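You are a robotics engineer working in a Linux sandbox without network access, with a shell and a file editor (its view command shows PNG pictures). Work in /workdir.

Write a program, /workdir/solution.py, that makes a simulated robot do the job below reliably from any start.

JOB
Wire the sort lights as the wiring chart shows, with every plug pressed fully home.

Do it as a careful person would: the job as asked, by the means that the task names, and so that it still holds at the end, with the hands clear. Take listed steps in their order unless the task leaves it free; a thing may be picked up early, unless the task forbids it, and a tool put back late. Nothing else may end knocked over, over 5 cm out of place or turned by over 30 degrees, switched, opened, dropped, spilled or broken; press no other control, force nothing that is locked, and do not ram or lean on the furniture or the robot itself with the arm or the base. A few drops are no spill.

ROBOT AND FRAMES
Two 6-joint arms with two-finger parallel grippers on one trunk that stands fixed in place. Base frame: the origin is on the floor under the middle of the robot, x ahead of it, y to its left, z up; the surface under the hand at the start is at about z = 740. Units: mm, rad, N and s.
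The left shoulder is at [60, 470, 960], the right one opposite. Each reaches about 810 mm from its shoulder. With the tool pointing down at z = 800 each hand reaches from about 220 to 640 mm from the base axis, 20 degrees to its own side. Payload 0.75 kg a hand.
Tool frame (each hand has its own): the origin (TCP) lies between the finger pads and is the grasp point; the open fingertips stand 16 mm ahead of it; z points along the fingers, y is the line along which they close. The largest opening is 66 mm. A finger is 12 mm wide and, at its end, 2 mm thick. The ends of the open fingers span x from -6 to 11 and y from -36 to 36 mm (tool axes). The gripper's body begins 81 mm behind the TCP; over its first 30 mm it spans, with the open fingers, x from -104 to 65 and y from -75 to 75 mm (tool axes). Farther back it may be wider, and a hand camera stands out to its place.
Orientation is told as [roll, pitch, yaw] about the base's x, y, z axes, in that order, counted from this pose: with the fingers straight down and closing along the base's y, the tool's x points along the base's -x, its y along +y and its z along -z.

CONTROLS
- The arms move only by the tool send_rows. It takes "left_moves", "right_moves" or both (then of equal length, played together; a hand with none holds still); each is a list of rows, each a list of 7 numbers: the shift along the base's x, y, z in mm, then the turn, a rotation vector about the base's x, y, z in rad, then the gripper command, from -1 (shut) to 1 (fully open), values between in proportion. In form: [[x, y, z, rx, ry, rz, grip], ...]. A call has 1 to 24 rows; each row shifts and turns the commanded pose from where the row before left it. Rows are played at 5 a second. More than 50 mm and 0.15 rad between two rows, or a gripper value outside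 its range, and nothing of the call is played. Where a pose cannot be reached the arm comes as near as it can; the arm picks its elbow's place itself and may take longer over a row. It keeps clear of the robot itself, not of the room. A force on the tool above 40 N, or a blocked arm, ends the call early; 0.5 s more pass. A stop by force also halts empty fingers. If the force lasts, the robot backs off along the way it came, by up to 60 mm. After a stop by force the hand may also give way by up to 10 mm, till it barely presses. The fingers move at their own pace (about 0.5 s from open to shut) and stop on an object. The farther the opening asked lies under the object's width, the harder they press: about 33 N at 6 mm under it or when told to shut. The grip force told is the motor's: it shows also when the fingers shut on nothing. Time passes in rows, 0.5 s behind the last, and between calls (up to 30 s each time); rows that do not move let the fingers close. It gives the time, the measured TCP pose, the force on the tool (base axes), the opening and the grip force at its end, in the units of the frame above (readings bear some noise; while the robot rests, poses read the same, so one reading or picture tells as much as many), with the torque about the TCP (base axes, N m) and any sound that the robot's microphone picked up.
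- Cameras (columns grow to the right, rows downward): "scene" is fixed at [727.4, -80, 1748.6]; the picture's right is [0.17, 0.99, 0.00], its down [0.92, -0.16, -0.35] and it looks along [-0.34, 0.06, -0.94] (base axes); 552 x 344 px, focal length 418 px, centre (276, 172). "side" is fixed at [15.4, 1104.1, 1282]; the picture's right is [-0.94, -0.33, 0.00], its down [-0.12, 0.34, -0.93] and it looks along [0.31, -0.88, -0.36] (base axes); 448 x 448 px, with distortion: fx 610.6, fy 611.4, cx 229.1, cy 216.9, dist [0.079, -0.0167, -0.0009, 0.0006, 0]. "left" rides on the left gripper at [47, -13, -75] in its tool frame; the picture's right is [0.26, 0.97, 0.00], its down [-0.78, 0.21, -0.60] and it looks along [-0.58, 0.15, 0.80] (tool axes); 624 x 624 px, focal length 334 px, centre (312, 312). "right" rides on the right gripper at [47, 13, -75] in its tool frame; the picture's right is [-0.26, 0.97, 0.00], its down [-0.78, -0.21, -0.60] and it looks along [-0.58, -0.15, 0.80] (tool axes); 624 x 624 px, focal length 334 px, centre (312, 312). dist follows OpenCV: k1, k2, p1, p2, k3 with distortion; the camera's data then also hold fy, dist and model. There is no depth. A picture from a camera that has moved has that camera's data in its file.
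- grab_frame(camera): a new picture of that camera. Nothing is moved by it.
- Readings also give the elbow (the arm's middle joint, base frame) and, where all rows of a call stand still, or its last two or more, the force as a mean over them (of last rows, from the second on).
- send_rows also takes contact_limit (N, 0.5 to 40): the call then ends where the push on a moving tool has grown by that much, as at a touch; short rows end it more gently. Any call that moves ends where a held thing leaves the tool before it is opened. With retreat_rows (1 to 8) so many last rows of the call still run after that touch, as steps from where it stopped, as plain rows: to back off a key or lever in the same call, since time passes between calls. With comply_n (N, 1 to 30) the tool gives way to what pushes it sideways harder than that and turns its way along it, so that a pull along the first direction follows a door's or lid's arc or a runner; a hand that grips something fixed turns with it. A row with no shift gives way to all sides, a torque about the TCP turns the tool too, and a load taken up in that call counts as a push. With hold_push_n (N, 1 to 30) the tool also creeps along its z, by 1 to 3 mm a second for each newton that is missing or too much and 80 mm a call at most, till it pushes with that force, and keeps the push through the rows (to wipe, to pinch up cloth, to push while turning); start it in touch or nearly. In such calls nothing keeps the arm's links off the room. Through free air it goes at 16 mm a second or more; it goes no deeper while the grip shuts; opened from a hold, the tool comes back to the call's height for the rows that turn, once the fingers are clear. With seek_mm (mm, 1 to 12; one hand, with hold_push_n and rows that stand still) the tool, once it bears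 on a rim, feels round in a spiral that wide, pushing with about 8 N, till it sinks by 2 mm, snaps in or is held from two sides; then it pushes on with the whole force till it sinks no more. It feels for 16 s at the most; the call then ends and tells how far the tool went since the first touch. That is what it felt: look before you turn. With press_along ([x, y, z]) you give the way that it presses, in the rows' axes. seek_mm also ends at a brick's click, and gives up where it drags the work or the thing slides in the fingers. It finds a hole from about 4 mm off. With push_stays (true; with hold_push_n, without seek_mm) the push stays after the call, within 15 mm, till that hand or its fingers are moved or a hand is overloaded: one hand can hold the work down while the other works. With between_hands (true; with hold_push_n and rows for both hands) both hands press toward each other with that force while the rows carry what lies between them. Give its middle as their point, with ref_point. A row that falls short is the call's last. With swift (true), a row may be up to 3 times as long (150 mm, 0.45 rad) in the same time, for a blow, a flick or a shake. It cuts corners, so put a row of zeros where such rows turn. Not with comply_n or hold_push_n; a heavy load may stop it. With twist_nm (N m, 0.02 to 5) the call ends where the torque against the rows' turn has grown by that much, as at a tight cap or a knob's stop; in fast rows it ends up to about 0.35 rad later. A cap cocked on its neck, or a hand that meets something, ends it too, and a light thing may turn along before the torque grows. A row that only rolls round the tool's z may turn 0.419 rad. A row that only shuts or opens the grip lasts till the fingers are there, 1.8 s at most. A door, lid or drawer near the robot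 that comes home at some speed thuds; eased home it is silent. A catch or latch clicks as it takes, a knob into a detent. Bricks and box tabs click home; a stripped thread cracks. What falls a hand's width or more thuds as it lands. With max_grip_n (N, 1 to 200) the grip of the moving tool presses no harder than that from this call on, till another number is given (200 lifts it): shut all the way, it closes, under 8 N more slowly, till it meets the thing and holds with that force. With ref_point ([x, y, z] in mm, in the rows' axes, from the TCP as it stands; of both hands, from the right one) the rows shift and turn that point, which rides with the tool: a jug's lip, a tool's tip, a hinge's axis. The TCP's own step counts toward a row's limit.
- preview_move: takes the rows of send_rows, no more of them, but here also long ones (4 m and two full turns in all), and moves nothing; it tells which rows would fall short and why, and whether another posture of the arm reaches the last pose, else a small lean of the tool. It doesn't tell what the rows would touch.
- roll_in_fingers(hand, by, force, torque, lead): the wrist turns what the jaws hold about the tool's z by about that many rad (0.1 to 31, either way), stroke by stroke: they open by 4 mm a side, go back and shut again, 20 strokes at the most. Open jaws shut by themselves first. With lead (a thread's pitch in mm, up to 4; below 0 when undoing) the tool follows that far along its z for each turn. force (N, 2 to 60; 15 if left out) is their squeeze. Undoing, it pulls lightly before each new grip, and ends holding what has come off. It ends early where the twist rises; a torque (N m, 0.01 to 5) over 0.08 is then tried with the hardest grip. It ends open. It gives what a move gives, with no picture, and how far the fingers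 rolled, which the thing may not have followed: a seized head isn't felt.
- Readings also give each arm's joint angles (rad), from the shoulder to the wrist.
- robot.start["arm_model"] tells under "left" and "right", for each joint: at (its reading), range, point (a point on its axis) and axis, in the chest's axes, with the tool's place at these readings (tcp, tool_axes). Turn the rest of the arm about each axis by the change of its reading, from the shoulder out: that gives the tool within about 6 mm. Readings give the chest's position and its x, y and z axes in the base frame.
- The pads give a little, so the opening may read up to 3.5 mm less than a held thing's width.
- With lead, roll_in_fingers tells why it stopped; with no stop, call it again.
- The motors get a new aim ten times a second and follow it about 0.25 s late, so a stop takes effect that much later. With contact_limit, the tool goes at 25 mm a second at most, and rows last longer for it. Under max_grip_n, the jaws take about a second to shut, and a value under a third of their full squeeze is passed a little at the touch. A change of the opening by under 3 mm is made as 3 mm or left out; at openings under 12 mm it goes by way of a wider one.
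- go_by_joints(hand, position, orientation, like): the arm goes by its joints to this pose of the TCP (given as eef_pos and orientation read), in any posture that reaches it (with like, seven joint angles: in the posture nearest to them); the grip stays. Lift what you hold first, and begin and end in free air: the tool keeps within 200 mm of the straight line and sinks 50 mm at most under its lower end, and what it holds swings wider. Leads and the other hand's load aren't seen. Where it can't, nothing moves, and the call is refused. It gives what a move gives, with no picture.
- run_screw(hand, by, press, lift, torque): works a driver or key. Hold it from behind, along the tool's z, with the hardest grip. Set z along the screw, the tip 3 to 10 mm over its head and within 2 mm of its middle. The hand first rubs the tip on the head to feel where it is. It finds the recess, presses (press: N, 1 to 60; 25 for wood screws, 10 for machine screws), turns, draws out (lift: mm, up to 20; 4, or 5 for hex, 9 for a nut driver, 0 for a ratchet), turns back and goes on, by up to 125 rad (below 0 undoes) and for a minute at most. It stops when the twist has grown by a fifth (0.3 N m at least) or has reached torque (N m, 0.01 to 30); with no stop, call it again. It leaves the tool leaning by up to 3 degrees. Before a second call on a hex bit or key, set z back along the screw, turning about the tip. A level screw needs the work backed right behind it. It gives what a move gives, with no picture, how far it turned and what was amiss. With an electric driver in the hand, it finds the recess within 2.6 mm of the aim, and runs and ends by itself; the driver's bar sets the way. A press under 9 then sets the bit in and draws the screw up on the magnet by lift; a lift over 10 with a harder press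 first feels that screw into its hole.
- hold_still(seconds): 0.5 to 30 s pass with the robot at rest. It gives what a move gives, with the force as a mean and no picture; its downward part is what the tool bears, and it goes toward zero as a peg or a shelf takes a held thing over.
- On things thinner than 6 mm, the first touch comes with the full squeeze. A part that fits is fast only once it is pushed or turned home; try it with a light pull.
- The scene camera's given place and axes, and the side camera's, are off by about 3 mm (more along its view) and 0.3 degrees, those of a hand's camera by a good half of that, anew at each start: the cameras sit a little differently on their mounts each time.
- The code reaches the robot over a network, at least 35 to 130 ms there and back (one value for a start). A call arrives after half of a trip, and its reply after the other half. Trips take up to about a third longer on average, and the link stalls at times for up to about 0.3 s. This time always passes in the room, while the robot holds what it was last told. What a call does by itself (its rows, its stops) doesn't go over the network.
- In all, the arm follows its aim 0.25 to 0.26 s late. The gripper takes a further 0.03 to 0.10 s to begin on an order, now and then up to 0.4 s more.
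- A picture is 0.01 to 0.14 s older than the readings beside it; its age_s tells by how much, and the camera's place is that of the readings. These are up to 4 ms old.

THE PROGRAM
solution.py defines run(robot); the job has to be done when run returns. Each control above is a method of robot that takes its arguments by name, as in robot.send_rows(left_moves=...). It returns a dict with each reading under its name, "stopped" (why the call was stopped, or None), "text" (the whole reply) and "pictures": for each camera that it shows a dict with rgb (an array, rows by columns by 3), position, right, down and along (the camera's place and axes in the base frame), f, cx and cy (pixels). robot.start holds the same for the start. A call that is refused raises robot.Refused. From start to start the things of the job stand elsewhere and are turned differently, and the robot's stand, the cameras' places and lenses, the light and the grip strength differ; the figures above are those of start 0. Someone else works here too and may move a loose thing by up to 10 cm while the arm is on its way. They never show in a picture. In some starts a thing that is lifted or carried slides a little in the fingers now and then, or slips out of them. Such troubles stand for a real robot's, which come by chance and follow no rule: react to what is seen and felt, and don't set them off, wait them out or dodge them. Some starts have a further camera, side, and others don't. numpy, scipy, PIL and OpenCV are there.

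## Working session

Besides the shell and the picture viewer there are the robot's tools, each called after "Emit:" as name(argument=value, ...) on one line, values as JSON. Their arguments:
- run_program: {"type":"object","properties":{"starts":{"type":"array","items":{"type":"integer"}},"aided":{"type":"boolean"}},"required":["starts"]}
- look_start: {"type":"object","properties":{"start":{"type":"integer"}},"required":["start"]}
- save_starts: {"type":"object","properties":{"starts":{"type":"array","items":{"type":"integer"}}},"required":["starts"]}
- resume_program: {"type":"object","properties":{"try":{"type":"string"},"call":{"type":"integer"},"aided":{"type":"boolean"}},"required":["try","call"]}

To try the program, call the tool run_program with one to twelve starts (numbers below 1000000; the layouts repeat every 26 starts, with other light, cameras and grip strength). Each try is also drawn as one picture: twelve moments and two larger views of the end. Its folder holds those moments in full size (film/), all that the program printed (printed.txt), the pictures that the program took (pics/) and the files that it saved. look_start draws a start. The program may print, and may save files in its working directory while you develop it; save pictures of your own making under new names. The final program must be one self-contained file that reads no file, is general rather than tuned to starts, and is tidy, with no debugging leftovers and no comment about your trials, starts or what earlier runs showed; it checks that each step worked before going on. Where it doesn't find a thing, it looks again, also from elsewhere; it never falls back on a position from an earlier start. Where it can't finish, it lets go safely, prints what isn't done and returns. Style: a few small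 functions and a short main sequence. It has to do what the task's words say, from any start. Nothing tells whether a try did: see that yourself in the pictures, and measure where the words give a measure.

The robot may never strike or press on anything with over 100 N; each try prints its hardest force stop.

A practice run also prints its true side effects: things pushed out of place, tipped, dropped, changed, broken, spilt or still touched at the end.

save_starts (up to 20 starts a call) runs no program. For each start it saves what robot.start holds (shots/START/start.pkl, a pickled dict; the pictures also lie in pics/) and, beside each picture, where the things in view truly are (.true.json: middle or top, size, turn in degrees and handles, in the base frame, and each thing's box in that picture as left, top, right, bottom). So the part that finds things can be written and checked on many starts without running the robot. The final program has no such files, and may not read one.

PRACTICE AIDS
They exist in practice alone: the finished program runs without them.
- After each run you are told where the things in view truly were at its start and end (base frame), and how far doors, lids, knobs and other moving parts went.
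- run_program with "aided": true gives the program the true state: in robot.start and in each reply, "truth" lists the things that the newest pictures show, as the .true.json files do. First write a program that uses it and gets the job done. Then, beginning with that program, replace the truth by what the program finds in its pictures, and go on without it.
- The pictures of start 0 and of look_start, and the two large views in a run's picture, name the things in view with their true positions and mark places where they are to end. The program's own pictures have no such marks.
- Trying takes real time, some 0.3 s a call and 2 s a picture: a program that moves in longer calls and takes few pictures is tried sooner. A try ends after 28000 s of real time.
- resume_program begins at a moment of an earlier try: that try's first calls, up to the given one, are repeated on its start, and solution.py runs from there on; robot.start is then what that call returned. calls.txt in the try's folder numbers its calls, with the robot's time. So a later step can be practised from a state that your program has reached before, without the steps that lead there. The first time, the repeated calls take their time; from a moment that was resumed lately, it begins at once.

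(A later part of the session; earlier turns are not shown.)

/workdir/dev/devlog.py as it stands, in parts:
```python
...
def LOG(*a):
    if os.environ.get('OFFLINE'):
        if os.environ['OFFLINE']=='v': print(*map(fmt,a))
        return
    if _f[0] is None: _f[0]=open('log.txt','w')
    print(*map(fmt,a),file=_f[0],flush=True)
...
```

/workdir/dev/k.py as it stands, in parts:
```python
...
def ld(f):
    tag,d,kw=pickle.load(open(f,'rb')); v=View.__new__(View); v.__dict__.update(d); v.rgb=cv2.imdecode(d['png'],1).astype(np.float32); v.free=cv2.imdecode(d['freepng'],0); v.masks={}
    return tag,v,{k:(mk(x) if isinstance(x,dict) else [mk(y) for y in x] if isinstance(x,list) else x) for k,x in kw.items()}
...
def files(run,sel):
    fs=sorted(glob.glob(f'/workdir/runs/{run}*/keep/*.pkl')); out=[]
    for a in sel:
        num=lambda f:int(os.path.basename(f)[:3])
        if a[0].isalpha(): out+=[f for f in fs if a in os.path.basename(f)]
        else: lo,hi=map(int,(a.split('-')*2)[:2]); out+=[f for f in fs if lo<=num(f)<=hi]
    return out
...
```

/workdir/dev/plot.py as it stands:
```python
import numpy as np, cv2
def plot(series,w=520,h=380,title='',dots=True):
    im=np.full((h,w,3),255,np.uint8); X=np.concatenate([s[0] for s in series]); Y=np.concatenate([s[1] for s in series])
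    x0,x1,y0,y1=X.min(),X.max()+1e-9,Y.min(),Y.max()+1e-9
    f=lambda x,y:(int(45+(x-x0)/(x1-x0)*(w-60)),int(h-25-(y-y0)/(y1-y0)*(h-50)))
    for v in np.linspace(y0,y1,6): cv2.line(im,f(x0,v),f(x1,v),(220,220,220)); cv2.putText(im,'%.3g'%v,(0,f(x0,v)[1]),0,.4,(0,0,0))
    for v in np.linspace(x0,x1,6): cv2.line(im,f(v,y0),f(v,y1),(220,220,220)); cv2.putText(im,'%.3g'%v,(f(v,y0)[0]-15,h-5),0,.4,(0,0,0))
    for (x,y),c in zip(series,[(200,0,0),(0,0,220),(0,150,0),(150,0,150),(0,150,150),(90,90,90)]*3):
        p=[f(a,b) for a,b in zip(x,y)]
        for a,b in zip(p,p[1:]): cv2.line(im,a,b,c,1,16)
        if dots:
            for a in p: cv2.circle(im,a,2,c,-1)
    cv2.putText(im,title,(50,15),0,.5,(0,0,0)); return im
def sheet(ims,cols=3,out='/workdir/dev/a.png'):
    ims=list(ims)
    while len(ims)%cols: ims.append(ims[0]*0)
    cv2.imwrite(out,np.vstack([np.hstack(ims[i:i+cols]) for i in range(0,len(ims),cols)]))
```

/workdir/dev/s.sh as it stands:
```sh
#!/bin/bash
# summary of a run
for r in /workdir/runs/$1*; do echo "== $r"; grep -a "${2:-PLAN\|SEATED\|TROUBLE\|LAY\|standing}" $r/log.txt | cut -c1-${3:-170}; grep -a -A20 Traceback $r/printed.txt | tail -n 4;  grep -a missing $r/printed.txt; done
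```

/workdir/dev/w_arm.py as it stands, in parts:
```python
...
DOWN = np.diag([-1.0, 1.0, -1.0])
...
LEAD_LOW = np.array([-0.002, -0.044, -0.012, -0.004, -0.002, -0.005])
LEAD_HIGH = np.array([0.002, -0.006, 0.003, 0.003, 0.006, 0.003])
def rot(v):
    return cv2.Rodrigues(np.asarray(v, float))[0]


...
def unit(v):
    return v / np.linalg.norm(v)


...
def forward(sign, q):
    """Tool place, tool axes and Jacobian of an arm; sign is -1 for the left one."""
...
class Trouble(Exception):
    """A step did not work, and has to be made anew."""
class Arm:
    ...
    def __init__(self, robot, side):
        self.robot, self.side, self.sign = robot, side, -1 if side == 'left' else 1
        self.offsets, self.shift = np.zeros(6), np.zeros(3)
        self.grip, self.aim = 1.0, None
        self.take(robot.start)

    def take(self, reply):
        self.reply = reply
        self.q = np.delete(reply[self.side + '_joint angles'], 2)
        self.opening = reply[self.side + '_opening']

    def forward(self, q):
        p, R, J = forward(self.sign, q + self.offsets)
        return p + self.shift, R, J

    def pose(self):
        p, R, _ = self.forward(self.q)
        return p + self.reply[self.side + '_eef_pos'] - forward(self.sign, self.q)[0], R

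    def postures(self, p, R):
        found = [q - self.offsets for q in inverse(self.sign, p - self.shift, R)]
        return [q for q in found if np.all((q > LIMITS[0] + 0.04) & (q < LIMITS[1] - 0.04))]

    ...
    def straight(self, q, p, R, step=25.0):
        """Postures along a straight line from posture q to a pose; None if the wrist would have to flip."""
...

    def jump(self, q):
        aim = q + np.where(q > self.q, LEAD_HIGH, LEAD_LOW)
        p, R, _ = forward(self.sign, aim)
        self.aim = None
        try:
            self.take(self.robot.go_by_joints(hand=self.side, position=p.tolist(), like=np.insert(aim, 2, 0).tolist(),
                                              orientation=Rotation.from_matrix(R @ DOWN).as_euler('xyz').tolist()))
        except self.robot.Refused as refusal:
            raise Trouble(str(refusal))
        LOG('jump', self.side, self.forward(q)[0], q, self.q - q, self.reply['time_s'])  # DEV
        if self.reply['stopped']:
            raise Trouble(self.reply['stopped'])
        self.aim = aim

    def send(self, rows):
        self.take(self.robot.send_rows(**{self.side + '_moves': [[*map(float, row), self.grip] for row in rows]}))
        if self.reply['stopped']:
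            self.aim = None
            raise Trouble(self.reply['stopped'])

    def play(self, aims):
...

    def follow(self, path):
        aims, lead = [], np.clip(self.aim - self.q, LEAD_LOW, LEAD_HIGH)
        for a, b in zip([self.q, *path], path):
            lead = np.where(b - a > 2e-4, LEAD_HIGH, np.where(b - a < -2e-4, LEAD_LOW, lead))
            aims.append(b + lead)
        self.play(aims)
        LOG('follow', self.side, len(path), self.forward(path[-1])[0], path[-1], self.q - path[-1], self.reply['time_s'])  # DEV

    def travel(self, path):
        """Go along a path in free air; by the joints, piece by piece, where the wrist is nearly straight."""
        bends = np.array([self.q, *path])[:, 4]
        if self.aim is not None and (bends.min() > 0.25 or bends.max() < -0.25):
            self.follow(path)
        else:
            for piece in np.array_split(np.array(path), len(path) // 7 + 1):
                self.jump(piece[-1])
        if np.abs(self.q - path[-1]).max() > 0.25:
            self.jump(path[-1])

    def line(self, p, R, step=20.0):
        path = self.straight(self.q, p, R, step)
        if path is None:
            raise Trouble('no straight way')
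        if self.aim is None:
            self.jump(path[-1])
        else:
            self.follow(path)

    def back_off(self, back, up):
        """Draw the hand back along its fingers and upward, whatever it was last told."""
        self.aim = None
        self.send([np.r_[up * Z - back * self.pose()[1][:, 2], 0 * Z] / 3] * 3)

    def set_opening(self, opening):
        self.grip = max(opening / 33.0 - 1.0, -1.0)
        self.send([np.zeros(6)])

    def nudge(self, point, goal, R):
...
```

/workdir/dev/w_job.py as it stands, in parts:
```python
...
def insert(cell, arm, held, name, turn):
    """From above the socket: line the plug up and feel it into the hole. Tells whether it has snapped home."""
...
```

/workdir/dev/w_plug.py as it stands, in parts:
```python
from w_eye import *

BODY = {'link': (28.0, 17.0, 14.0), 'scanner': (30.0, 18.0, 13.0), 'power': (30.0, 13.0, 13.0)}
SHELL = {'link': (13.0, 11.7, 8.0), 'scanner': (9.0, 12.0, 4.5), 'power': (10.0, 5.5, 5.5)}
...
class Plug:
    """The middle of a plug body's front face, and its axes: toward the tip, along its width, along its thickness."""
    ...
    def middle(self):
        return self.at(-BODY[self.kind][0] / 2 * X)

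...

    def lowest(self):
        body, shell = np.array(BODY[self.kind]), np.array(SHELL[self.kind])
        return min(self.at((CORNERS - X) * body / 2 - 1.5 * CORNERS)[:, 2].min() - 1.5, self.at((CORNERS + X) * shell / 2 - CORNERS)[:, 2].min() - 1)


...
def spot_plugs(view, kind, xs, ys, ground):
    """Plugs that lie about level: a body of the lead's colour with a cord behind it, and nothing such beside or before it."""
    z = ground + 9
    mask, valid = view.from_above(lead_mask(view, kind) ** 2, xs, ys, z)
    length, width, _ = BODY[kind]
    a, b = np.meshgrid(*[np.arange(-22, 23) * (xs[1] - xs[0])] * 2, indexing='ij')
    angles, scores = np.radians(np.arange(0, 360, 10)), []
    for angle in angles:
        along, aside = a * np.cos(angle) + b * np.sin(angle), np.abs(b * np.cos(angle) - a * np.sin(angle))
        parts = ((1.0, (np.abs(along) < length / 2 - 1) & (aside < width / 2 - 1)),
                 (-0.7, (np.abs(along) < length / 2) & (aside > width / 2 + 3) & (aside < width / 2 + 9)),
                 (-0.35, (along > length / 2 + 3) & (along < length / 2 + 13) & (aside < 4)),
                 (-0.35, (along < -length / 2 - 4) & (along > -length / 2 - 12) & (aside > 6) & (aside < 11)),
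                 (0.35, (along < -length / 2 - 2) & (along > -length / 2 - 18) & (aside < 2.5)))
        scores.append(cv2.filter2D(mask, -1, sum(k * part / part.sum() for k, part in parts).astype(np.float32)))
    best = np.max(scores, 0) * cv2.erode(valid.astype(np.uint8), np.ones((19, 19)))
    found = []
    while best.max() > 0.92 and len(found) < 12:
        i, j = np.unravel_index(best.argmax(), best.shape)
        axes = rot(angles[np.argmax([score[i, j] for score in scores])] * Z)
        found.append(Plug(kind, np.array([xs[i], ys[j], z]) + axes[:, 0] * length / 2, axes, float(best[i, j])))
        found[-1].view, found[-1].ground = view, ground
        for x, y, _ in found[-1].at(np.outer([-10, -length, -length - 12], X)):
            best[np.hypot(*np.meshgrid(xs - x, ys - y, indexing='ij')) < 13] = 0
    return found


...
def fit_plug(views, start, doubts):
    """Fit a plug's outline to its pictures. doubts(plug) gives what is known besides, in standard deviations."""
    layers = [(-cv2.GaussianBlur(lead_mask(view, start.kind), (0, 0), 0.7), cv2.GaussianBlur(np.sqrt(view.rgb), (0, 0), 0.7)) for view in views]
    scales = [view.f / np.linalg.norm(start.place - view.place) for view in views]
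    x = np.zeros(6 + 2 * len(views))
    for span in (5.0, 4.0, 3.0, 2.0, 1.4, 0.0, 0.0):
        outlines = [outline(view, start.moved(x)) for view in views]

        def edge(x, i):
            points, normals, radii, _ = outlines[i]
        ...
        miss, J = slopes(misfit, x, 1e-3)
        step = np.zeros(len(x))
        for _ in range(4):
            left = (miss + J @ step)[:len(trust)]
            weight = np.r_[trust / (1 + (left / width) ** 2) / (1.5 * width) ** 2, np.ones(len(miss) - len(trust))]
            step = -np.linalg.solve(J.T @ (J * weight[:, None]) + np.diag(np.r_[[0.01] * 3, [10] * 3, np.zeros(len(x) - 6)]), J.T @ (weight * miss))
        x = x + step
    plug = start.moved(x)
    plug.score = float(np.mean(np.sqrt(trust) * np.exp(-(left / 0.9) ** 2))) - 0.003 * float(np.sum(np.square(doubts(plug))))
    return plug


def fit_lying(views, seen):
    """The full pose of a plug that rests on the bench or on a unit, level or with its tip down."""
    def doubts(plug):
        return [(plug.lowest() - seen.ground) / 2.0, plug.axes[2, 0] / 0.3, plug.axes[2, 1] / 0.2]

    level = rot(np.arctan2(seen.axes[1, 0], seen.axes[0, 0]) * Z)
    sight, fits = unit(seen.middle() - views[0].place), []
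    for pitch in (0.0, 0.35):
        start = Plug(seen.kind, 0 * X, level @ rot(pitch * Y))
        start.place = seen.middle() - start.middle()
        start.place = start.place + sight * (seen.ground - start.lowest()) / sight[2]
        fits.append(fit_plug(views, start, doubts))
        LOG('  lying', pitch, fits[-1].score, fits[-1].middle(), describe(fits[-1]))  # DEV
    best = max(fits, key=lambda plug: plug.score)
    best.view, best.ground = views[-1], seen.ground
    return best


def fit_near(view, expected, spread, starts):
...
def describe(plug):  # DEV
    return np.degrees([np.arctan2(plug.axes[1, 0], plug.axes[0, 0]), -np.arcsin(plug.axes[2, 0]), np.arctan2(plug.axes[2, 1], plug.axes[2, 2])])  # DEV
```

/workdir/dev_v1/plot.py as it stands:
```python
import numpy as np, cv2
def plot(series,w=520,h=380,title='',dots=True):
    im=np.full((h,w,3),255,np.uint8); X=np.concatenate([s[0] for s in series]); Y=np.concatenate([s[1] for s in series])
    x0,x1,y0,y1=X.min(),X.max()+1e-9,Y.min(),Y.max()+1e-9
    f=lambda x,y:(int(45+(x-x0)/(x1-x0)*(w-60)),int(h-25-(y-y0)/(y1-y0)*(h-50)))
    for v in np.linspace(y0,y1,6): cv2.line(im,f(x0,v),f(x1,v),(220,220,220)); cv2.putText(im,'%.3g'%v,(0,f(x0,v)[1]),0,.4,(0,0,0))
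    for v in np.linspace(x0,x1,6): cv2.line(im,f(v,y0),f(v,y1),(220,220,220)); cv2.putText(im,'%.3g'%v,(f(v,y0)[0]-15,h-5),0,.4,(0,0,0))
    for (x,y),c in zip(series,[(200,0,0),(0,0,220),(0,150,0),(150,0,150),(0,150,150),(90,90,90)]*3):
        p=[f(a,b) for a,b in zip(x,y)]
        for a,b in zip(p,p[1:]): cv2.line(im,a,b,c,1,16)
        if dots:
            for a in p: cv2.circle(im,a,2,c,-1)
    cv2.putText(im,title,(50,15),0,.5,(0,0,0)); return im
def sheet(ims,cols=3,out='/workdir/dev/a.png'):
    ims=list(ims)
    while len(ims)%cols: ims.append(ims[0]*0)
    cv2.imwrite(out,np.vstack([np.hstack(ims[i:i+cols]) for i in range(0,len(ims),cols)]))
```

View /workdir/dev/a.png

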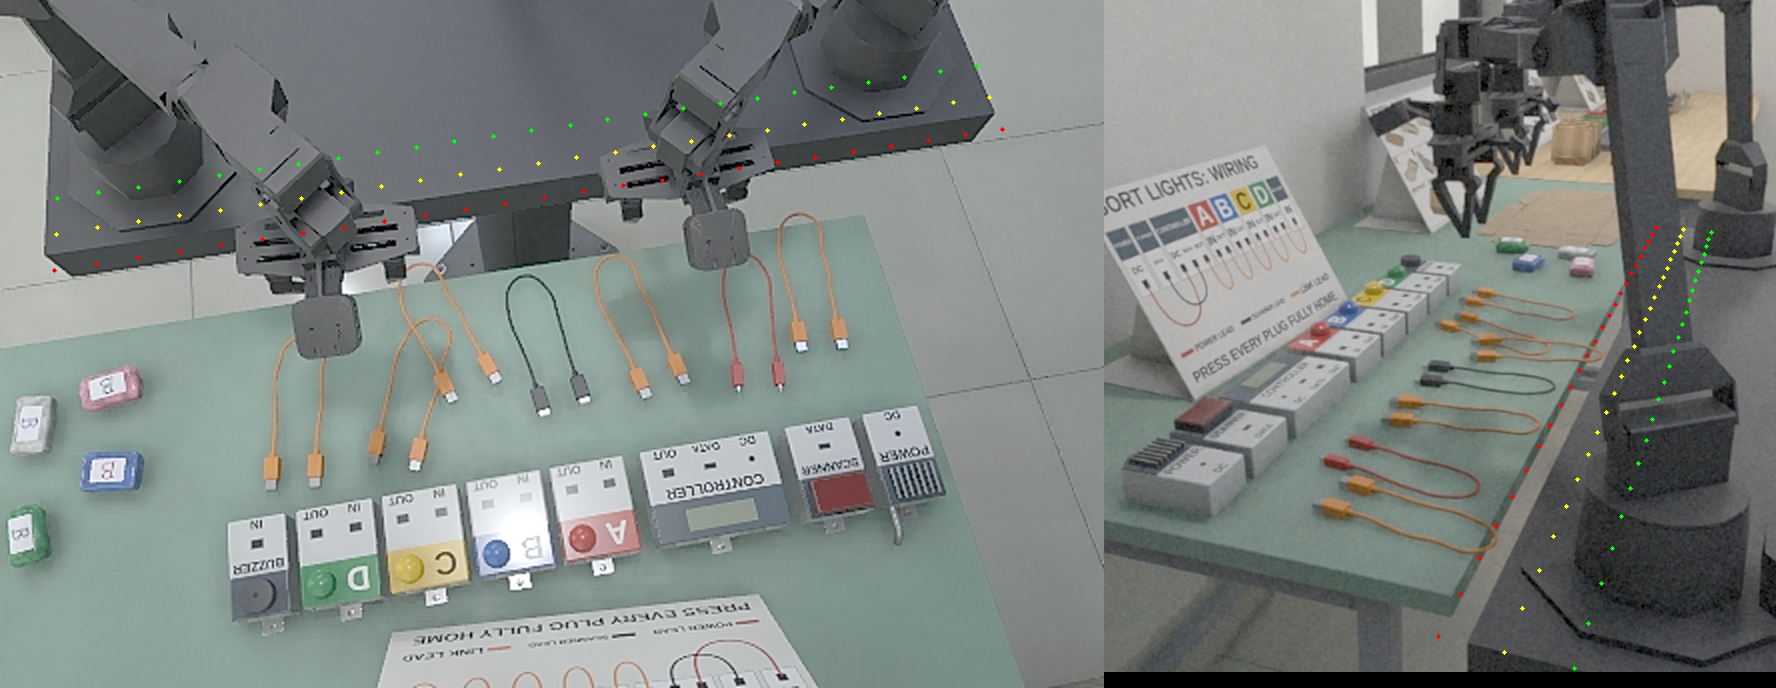

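```bash
cd /workdir && dev/s.sh 022_start1 'PLAN\|picked\|TROUBLE\|LAY\|SEATED\|KEEP.*look\|^look' 150 | grep -v "^TROUBLE holding" | sed -n '/SEATED D IN/,/SEATED A IN/p' | head -70 | cut -c1-150
```

```text
SEATED D IN 263.00
KEEP 28 look
look [317.9 -132.8 749.0] 0.96 ('l', 323, -113, 30, 1.32) ('l', 351, -157, 30, 1.31) ('l', 420, 38, 10, 1.21) ('s', 375, -7, 30, 1.2) ('s', 348, 37, 3
PLAN ['B OUT', 'C IN'] right 52 [321.6 -113.1 747.5] [32.0 0.6 -2.7] 0.82 0.00 [1.09 0.54 2.19 -2.06 0.38 -0.57]
TROUBLE it found no way there; nothing moved
KEEP 29 look
look [321.2 -131.8 749.0] 0.98 ('l', 348, -157, 30, 1.32) ('l', 321, -112, 30, 1.31)
PLAN ['B OUT', 'C IN'] right 48 [348.4 -156.7 747.9] [30.8 4.1 5.4] 0.74 0.00 [0.95 0.51 2.28 -2.36 0.39 -0.36]
picked 15.80 33.50 [11.5 1.8 24.4] 47.74
SEATED B OUT 333.60
KEEP 33 look
look [382.3 -152.2 740.0] 0.92 ('l', 401, -74, -170, 1.33)
PLAN ['C IN'] right 56 [402.1 -76.2 753.5] [-171.5 21.4 0.1] 0.83 0.00 [0.80 1.00 0.96 0.15 1.37 0.64]
picked 15.80 32.80 [15.6 0.1 18.7] 55.62
SEATED C IN 365.60
KEEP 37 look
look [390.2 63.2 749.0] 0.94 ('l', 419, 36, 10, 1.32) ('l', 407, 87, 10, 1.31) ('s', 374, -9, 30, 1.15) ('s', 342, 33, 30, 1.1)
PLAN ['A OUT', 'B IN'] left 56 [417.4 37.0 747.8] [12.7 0.2 4.7] 0.87 0.00 [1.10 0.92 1.28 -0.77 0.94 -1.37]
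picked 15.80 33.10 [17.3 -2.2 22.6] 55.80
SEATED A OUT 412.30
KEEP 41 look
look [382.3 -134.0 740.0] 0.96 ('l', 305, -104, 180, 1.34)
PLAN ['B IN'] right 64 [306.6 -103.9 749.5] [-180.0 -5.9 -9.1] 0.85 0.04 [0.79 0.90 1.29 0.41 1.39 0.66]
picked 16.20 32.60 [18.6 0.9 15.8] 64.28
SEATED B IN 456.60
KEEP 45 look
look [343.9 16.2 749.0] 0.96
KEEP 46 look
look [372.4 360.6 740.0] 0.96 ('l', 404, 335, -30, 1.31) ('l', 376, 292, -30, 1.3) ('p', 430, 232, 0, 1.33)
KEEP 47 look
look [372.5 190.6 740.0] 0.96 ('l', 375, 291, -30, 1.31) ('l', 402, 335, -30, 1.28) ('p', 431, 230, 0, 1.34) ('p', 429, 179, 0, 1.3)
KEEP 48 look
look [372.3 20.6 740.0] 0.96 ('s', 344, -8, 60, 0.97) ('p', 429, 177, 0, 1.31) ('p', 431, 229, 0, 1.3)
KEEP 49 look
look [372.2 -149.4 740.0] 0.96
KEEP 50 look
look [372.2 -319.4 740.0] 0.96
KEEP 51 look
look [313.7 17.1 749.0] 0.96
KEEP 52 look
look [372.2 360.7 740.0] 0.96 ('l', 404, 335, -30, 1.31) ('l', 375, 292, -30, 1.31) ('p', 431, 230, 0, 1.31)
KEEP 53 look
look [372.3 190.7 740.0] 0.98 ('l', 375, 291, -30, 1.31) ('l', 404, 335, -30, 1.27) ('p', 431, 230, 0, 1.33) ('p', 428, 179, 0, 1.31)
KEEP 54 look
look [372.2 20.7 740.0] 0.96 ('s', 344, -8, 60, 0.95) ('p', 429, 177, 0, 1.32) ('p', 431, 229, 0, 1.3)
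KEEP 55 look
look [372.1 -149.3 740.0] 0.96
KEEP 56 look
look [372.1 -319.3 740.0] 0.96
KEEP 57 look
look [313.6 17.2 749.0] 0.96 ('s', 351, -8, 50, 0.93)
KEEP 58 look
look [351.1 -8.3 749.0] 1.00 ('s', 347, -4, 60, 0.93)
KEEP 59 look
look [372.1 360.7 740.0] 0.98 ('l', 404, 335, -30, 1.31) ('l', 375, 292, -30, 1.3) ('p', 431, 230, 0, 1.32)
KEEP 60 look
look [372.2 190.7 740.0] 0.94 ('l', 375, 291, -30, 1.31) ('l', 404, 335, -30, 1.28) ('p', 431, 230, 0, 1.33) ('p', 429, 179, 0, 1.32)
KEEP 61 look
look [372.2 20.7 740.0] 0.96 ('s', 344, -8, 60, 0.93) ('p', 429, 177, 0, 1.31) ('p', 431, 229, 0, 1.29)
KEEP 62 look
look [372.1 -149.3 740.0] 0.96
KEEP 63 look
look [372.1 -319.3 740.0] 0.96
TROUBLE no scanner lead is found
KEEP 64 look
look [313.6 17.2 749.0] 0.96
KEEP 65 look
look [372.0 360.7 740.0] 0.98 ('l', 404, 335, -30, 1.31) ('l', 375, 292, -30, 1.31) ('p', 432, 230, 0, 1.31)
KEEP 66 look
look [372.1 190.7 740.0] 0.98 ('l', 375, 291, -30, 1.31) ('l', 404, 335, -30, 1.27) ('p', 431, 230, 0, 1.34) ('p', 429, 177, 0, 1.3)
```

```bash
cd /workdir && python3 dev/k.py -c 3 -s 600 022_start1 37 45 48 57 58 41
```

```text
(no output)
```

View /workdir/dev/a.png

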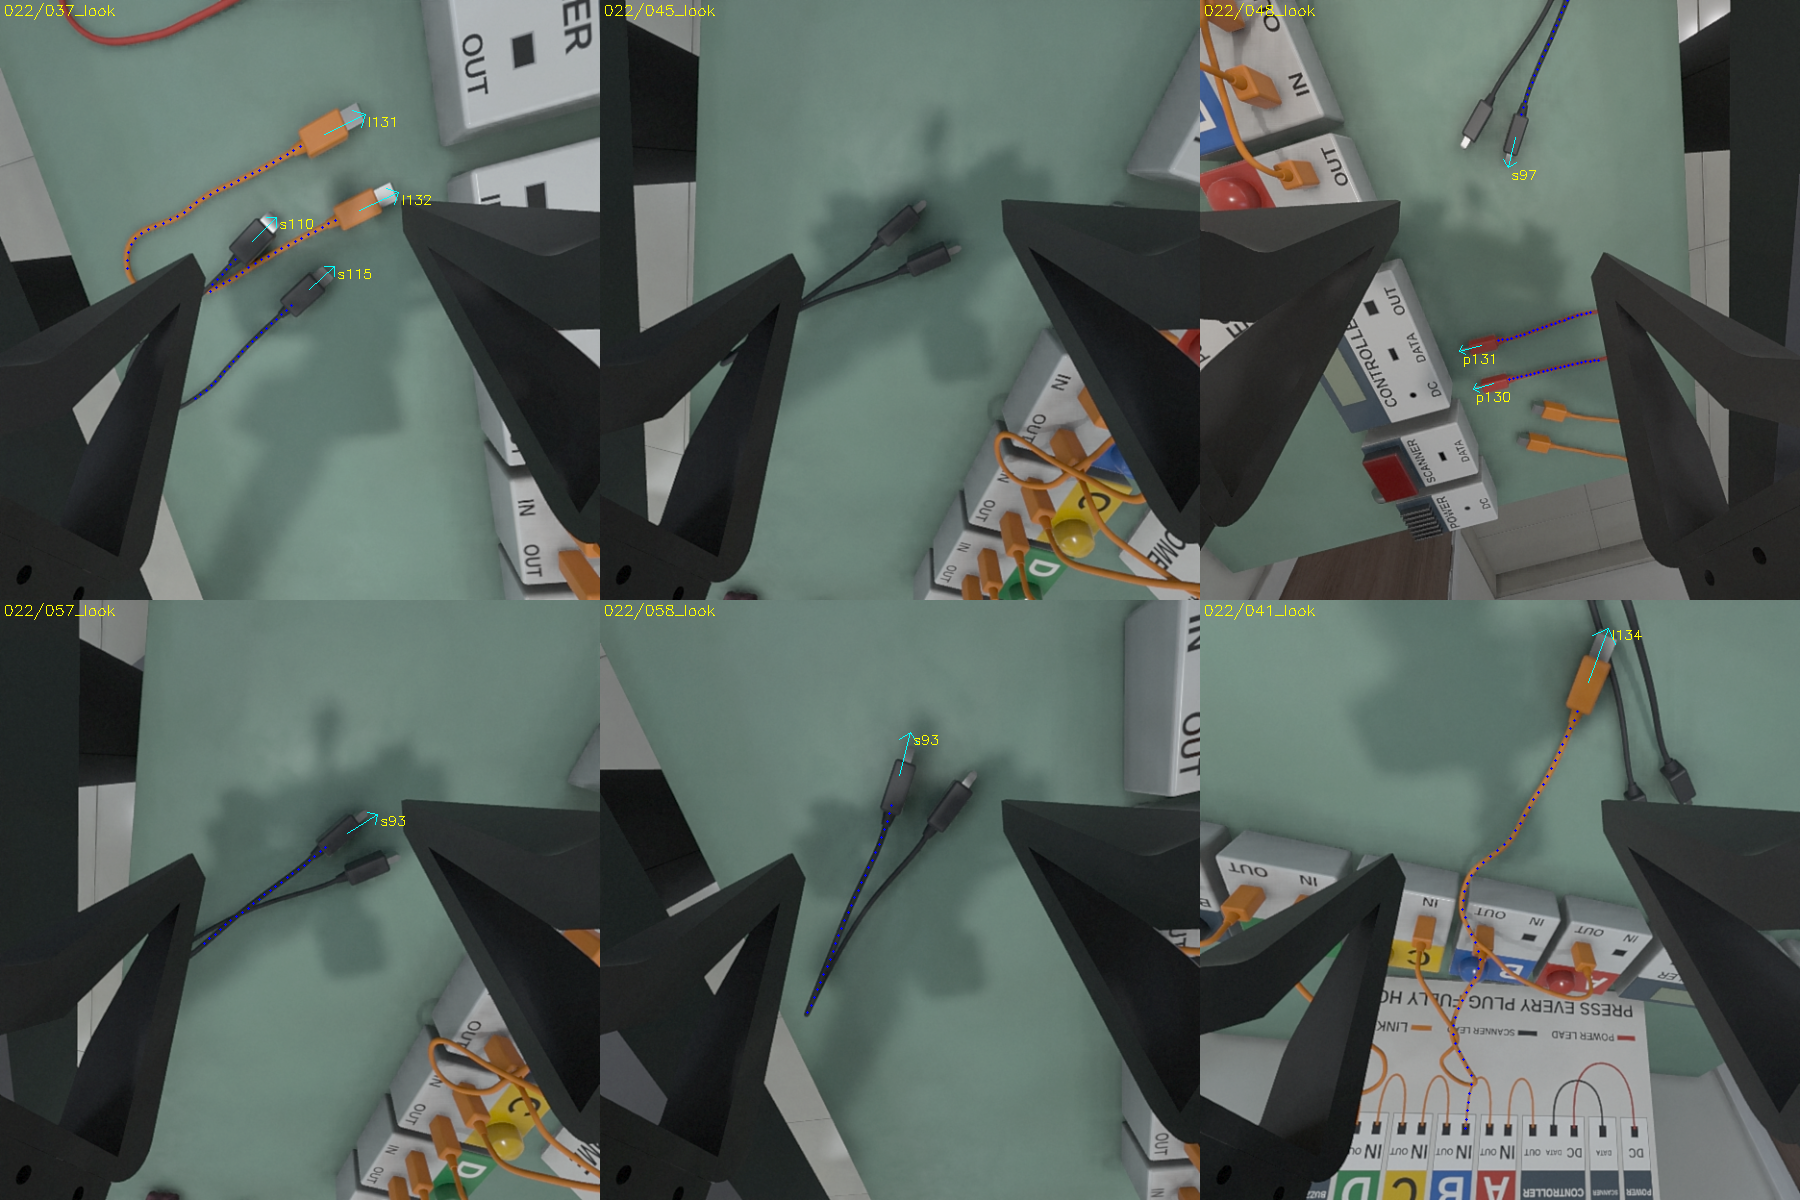

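```bash
cd /workdir/dev && cp -r /workdir/dev /workdir/dev_v2 && python3 - <<'E'
import re
def sub(f,a,b,n=1):
    s=open(f).read(); assert s.count(a)>=1,(f,a); s=s.replace(a,b) if n==0 else s.replace(a,b,n); open(f,'w').write(s)
def func(f,name,new,indent=''):
    s=open(f).read()
    m=re.search(r'^'+indent+r'def '+name+r'\(.*?(?=^'+(indent+r'def |^class |^def ' if indent else r'def |^class |^[A-Z_]+ = ')+r'|\Z)',s,re.S|re.M); assert m,name
    tail=re.search(r'\n*\Z',m.group(0)).group(0)
    open(f,'w').write(s[:m.start()]+new.strip('\n')+tail+s[m.end():])
open('ed.py','w').write('''import re
def sub(f,a,b,n=1):
    s=open(f).read(); assert s.count(a)>=1,(f,a); s=s.replace(a,b) if n==0 else s.replace(a,b,n); open(f,'w').write(s)
def func(f,name,new,indent=''):
    s=open(f).read()
    m=re.search(r'^'+indent+r'def '+name+r'\\(.*?(?=^'+(indent+r'def |^class |^def ' if indent else r'def |^class |^[A-Z_]+ = ')+r'|\\Z)',s,re.S|re.M); assert m,name
    tail=re.search(r'\\n*\\Z',m.group(0)).group(0)
    open(f,'w').write(s[:m.start()]+new.strip('\\n')+tail+s[m.end():])
''')
A='w_arm.py'; I='    '
sub(A,"self.grip, self.aim = 1.0, None","self.grip, self.aim, self.snapped = 1.0, None, False")
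sub(A,"        self.opening = reply[self.side + '_opening']\n","        self.opening = reply[self.side + '_opening']\n        self.snapped |= any(line.startswith('heard') and ('snap' in line or 'click' in line) for line in reply.get('text', '').split('\\n'))\n")
func(A,'jump','''
    def jump(self, q):
        """Go to a posture by the joints; False if the robot refuses."""
        aim = q + np.where(q > self.q, LEAD_HIGH, LEAD_LOW)
        p, R, _ = forward(self.sign, aim)
        try:
            self.take(self.robot.go_by_joints(hand=self.side, position=p.tolist(), like=np.insert(aim, 2, 0).tolist(),
                                              orientation=Rotation.from_matrix(R @ DOWN).as_euler('xyz').tolist()))
        except self.robot.Refused:
            LOG('REFUSED', self.side, self.q, q, self.forward(q)[0])  # DEV
            return False
        LOG('jump', self.side, self.forward(q)[0], q, self.q - q, self.reply['time_s'])  # DEV
        self.aim = None if self.reply['stopped'] else aim
        if self.reply['stopped']:
            raise Trouble(self.reply['stopped'])
        return True
''',I)
func(A,'follow','''
    def follow(self, path):
        if self.aim is None:
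            self.aim = self.q + (LEAD_LOW + LEAD_HIGH) / 2
        aims, lead = [], np.clip(self.aim - self.q, LEAD_LOW, LEAD_HIGH)
        for a, b in zip([self.q, *path], path):
            lead = np.where(b - a > 2e-4, LEAD_HIGH, np.where(b - a < -2e-4, LEAD_LOW, lead))
            aims.append(b + lead)
        self.play(aims)
        LOG('follow', self.side, len(path), self.forward(path[-1])[0], path[-1], self.q - path[-1], self.reply['time_s'])  # DEV
''',I)
func(A,'travel','''
    def travel(self, path):
        """Go along a path in free air; by the joints, piece by piece, where the wrist is nearly straight."""
        bends = np.array([self.q, *path])[:, 4]
        if self.aim is not None and (bends.min() > 0.25 or bends.max() < -0.25):
            self.follow(path)
        else:
            for piece in np.array_split(np.array(path), len(path) // 7 + 1):
                if not self.jump(piece[-1]):
                    self.follow(piece)
        if np.abs(self.q - path[-1]).max() > 0.25:
            self.jump(path[-1])
        if np.linalg.norm(self.pose()[0] - self.forward(path[-1])[0]) > 30:
            raise Trouble('the arm has not arrived')
''',I)
func(A,'line','''
    def line(self, p, R, step=20.0):
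        path = self.straight(self.q, p, R, step)
        if path is None:
            raise Trouble('no straight way')
        if self.aim is not None or not self.jump(path[-1]):
            self.follow(path)
''',I)
func(A,'back_off','''
    def back_off(self, back, up):
        """Draw the hand upward and, as far as its reach allows, back along its fingers, whatever it was last told."""
        p, R = self.pose()
        shifts = [up * Z - share * back * R[:, 2] for share in (1, 0.6, 0.3, 0)]
        shift = next((shift for shift in shifts if any(q[2] > 0.5 for q in self.postures(p + shift, R))), shifts[-1])
        self.aim = None
        self.send([np.r_[shift, 0 * Z] / 3] * 3)
''',I)

P='w_plug.py'
sub(P,"    length, width, _ = BODY[kind]\n    a, b","    length, width, thickness = BODY[kind]\n    a, b")
sub(P,"& (aside < width / 2 - 1)),","& (aside < (width + thickness) / 4 - 1.5)),")
sub(P,"    def lowest(self):","""    def on_side(self):
        return self.kind != 'power' and abs(self.axes[2, 1]) > abs(self.axes[2, 2])

    def lowest(self):""")
sub(P,"    plug.score = float(np.mean(np.sqrt(trust) * np.exp(-(left / 0.9) ** 2))) - 0.003","    plug.score = float(np.mean((np.sqrt(trust) * np.exp(-(left / 0.9) ** 2))[-len(trusts[-1]):])) - 0.003")
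sub(P,'''"""Fit a plug's outline to its pictures. doubts(plug) gives what is known besides, in standard deviations."""''','''"""Fit a plug's outline to its pictures and score it by the last. doubts(plug) gives what is known besides, in standard deviations."""''')
func(P,'fit_lying','''
def fit_lying(views, seen):
    """The full pose of a plug that rests on the bench or on a unit: flat or on its side, level or with its tip down."""
    def doubts(plug):
        return [(plug.lowest() - seen.ground) / 2.0, plug.axes[2, 0] / 0.3, plug.axes[2, 1] * plug.axes[2, 2] / 0.2]

    level = rot(np.arctan2(seen.axes[1, 0], seen.axes[0, 0]) * Z)
    sight, fits = unit(seen.middle() - views[0].place), []
    for roll, pitch in itertools.product((0.0,) if seen.kind == 'power' else (0.0, np.pi / 2), (0.0, 0.35)):
        start = Plug(seen.kind, 0 * X, level @ rot(pitch * Y) @ rot(roll * X))
        start.place = seen.middle() - start.middle()
        start.place = start.place + sight * (seen.ground - start.lowest()) / sight[2]
        fits.append(fit_plug(views, start, doubts))
    LOG('  lying', *[f'{p.score:.2f} {p.middle()[2]:.0f} {describe(p).round()}' for p in fits])  # DEV
    best = max(fits, key=lambda plug: plug.score)
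    best.view, best.ground = views[-1], seen.ground
    return best
''')
sub(P,"from w_eye import *\n","from w_eye import *\nimport itertools\n")
E
cat > t_near.py <<'E'
import os,sys; os.environ['OFFLINE']='v'
from k import *
import re,time
# replays near views with the look view before them; prints flat/side scores and the opening that followed
for run in sys.argv[1:]:
    lines=open(glob.glob(f'/workdir/runs/{run}*/log.txt')[0],errors='ignore').read().split('\n'); op={}
    for l in lines:
        if l.startswith('KEEP') and 'near' in l: n=int(l.split()[1])
        if l.startswith('picked'): op[n]=l.split()[1]
    fs=files(run,['0-999'])
    for i,f in enumerate(fs):
        if 'near' in f:
            n=int(os.path.basename(f)[:3]); tag,v,kw=ld(f); b=kw['before']
            for g in fs[i-1::-1]:
                t,u,k2=ld(g)
                c=[p for p in k2.get('plugs',[]) if p.kind==b.kind and np.linalg.norm((p.middle()-b.middle())[:2])<12]
                if c: break
            if b.kind=='power': continue
            print(run[-2:],n,b.kind,'opening',op.get(n)); p=fit_lying([u],c[0]); q=fit_lying([u,v],p)
E
(python3 t_near.py 022_start5 022_start1 > /tmp/a.txt &  python3 t_near.py 022_start2 022_start0 > /tmp/b.txt; wait); cat /tmp/a.txt /tmp/b.txt | python3 -c "
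import sys,re
L=sys.stdin.read().split('\n')
for i in range(0,len(L)-2,3):
    f=lambda l:[float(x) for x in re.findall(r'(-?\d\.\d\d) \d\d\d',l)]
    a,b=f(L[i+1]),f(L[i+2]); print(L[i],'| look flat %.2f side %.2f | near flat %.2f side %.2f'%(max(a[:2]),max(a[2:]),max(b[:2]),max(b[2:])))
"
```

```text
t5 7 link opening 15.90 | look flat 0.68 side 0.63 | near flat 0.81 side 0.67
t5 11 link opening 15.90 | look flat 0.90 side 0.76 | near flat 0.84 side 0.66
t5 15 link opening 15.90 | look flat 0.80 side 0.75 | near flat 0.76 side 0.68
t5 22 link opening 12.90 | look flat 0.76 side 0.86 | near flat 0.51 side 0.66
t5 24 link opening None | look flat 0.63 side 0.86 | near flat 0.44 side 0.73
t5 26 link opening None | look flat 0.66 side 0.84 | near flat 0.59 side 0.74
t5 28 link opening None | look flat 0.62 side 0.81 | near flat 0.41 side 0.77
t5 30 link opening None | look flat 0.63 side 0.79 | near flat 0.39 side 0.70
t5 32 link opening 12.90 | look flat 0.62 side 0.82 | near flat 0.46 side 0.69
t5 34 link opening 15.90 | look flat 0.88 side 0.87 | near flat 0.82 side 0.73
t5 38 link opening 15.90 | look flat 0.83 side 0.81 | near flat 0.82 side 0.65
t5 42 link opening 15.90 | look flat 0.82 side 0.80 | near flat 0.85 side 0.70
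t5 46 link opening 15.90 | look flat 0.75 side 0.75 | near flat 0.80 side 0.66
t5 50 link opening 19.20 | look flat 0.76 side 0.70 | near flat 0.49 side 0.48
t5 52 link opening 15.90 | look flat 0.72 side 0.70 | near flat 0.63 side 0.78
t5 61 scanner opening 17.00 | look flat 0.84 side 0.78 | near flat 0.75 side 0.64
t5 66 scanner opening 17.00 | look flat 0.61 side 0.68 | near flat 0.68 side 0.56
t5 70 link opening 15.90 | look flat 0.80 side 0.78 | near flat 0.76 side 0.73
t5 78 link opening 15.90 | look flat 0.86 side 0.78 | near flat 0.83 side 0.68
t5 82 link opening 15.90 | look flat 0.71 side 0.73 | near flat 0.82 side 0.68
t5 84 link opening 15.90 | look flat 0.79 side 0.81 | near flat 0.76 side 0.58
t5 86 link opening 15.90 | look flat 0.86 side 0.74 | near flat 0.80 side 0.67
t1 7 link opening 15.80 | look flat 0.62 side 0.58 | near flat 0.76 side 0.70
t1 9 link opening 15.90 | look flat 0.79 side 0.81 | near flat 0.79 side 0.66
t1 14 link opening 15.90 | look flat 0.74 side 0.76 | near flat 0.74 side 0.69
t1 19 link opening 15.80 | look flat 0.83 side 0.74 | near flat 0.83 side 0.64
t1 24 link opening 15.80 | look flat 0.87 side 0.82 | near flat 0.74 side 0.74
t1 30 link opening 15.80 | look flat 0.74 side 0.70 | near flat 0.79 side 0.68
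t1 34 link opening 15.80 | look flat 0.83 side 0.73 | near flat 0.78 side 0.65
t1 38 link opening 15.80 | look flat 0.87 side 0.84 | near flat 0.53 side 0.67
t1 42 link opening 16.20 | look flat 0.85 side 0.76 | near flat 0.64 side 0.49
t1 257 link opening None | look flat 0.83 side 0.79 | near flat 0.60 side 0.69
t1 259 link opening 15.90 | look flat 0.81 side 0.76 | near flat 0.77 side 0.63
t1 264 link opening None | look flat 0.83 side 0.82 | near flat 0.13 side 0.16
t1 267 link opening 15.80 | look flat 0.82 side 0.75 | near flat 0.77 side 0.72
t2 7 link opening None | look flat 0.84 side 0.85 | near flat 0.34 side 0.31
t2 9 link opening None | look flat 0.87 side 0.79 | near flat 0.35 side 0.32
t2 11 link opening None | look flat 0.84 side 0.79 | near flat 0.33 side 0.23
t2 13 link opening None | look flat 0.90 side 0.79 | near flat 0.40 side 0.30
t2 15 link opening None | look flat 0.85 side 0.80 | near flat 0.36 side 0.32
t2 17 link opening None | look flat 0.82 side 0.79 | near flat 0.26 side 0.26
t2 19 link opening 15.90 | look flat 0.87 side 0.77 | near flat 0.30 side 0.25
t2 28 link opening 15.90 | look flat 0.84 side 0.83 | near flat 0.84 side 0.69
t2 32 link opening 15.90 | look flat 0.80 side 0.82 | near flat 0.82 side 0.70
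t2 36 link opening 15.90 | look flat 0.83 side 0.81 | near flat 0.75 side 0.71
t2 40 link opening 15.90 | look flat 0.76 side 0.73 | near flat 0.87 side 0.67
t2 44 link opening 16.00 | look flat 0.83 side 0.84 | near flat 0.75 side 0.62
t2 46 link opening 15.90 | look flat 0.83 side 0.85 | near flat 0.84 side 0.70
t2 50 link opening 15.90 | look flat 0.82 side 0.73 | near flat 0.77 side 0.62
t2 54 link opening 15.90 | look flat 0.73 side 0.69 | near flat 0.80 side 0.69
t2 59 scanner opening 16.80 | look flat 0.86 side 0.79 | near flat 0.76 side 0.68
t2 63 scanner opening 16.90 | look flat 0.78 side 0.67 | near flat 0.82 side 0.62
t2 67 link opening 15.90 | look flat 0.88 side 0.77 | near flat 0.82 side 0.72
t2 71 link opening 12.70 | look flat 0.75 side 0.79 | near flat 0.40 side 0.67
t2 80 link opening 12.70 | look flat 0.78 side 0.80 | near flat 0.48 side 0.69
t2 86 link opening None | look flat 0.68 side 0.80 | near flat 0.35 side 0.77
t2 92 link opening None | look flat 0.71 side 0.79 | near flat 0.32 side 0.75
t2 101 link opening 12.70 | look flat 0.85 side 0.78 | near flat 0.53 side 0.68
t2 110 link opening 12.70 | look flat 0.88 side 0.86 | near flat 0.49 side 0.67
t2 116 link opening 12.70 | look flat 0.74 side 0.79 | near flat 0.57 side 0.70
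t2 121 link opening 12.70 | look flat 0.71 side 0.76 | near flat 0.50 side 0.61
t0 7 link opening 15.80 | look flat 0.79 side 0.75 | near flat 0.80 side 0.71
t0 12 link opening 15.80 | look flat 0.85 side 0.80 | near flat 0.80 side 0.75
t0 14 link opening 18.30 | look flat 0.82 side 0.76 | near flat 0.75 side 0.66
t0 16 link opening 16.00 | look flat 0.86 side 0.80 | near flat 0.75 side 0.65
t0 20 link opening 15.80 | look flat 0.86 side 0.79 | near flat 0.84 side 0.70
t0 24 link opening 15.80 | look flat 0.84 side 0.78 | near flat 0.79 side 0.67
t0 28 link opening 15.80 | look flat 0.78 side 0.71 | near flat 0.78 side 0.65
t0 32 link opening 15.80 | look flat 0.87 side 0.83 | near flat 0.79 side 0.69
t0 36 link opening 15.80 | look flat 0.79 side 0.78 | near flat 0.83 side 0.66
t0 40 link opening None | look flat 0.79 side 0.75 | near flat 0.75 side 0.65
t0 42 link opening 16.00 | look flat 0.82 side 0.75 | near flat 0.79 side 0.65
t0 48 link opening 15.80 | look flat 0.81 side 0.77 | near flat 0.75 side 0.65
t0 53 scanner opening 16.80 | look flat 0.83 side 0.76 | near flat 0.48 side 0.43
t0 59 scanner opening None | look flat 0.84 side 0.69 | near flat 0.84 side 0.68
t0 63 scanner opening None | look flat 0.84 side 0.74 | near flat 0.85 side 0.63
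t0 67 scanner opening None | look flat 0.81 side 0.71 | near flat 0.79 side 0.72
t0 71 scanner opening None | look flat 0.85 side 0.74 | near flat 0.80 side 0.71
t0 75 scanner opening 16.90 | look flat 0.56 side 0.59 | near flat 0.78 side 0.72
t0 79 link opening 15.80 | look flat 0.86 side 0.80 | near flat 0.79 side 0.74
t0 83 link opening 12.70 | look flat 0.74 side 0.80 | near flat 0.42 side 0.74
t0 85 link opening 16.20 | look flat 0.82 side 0.84 | near flat 0.63 side 0.69
t0 102 link opening 16.00 | look flat 0.90 side 0.72 | near flat 0.83 side 0.69
```

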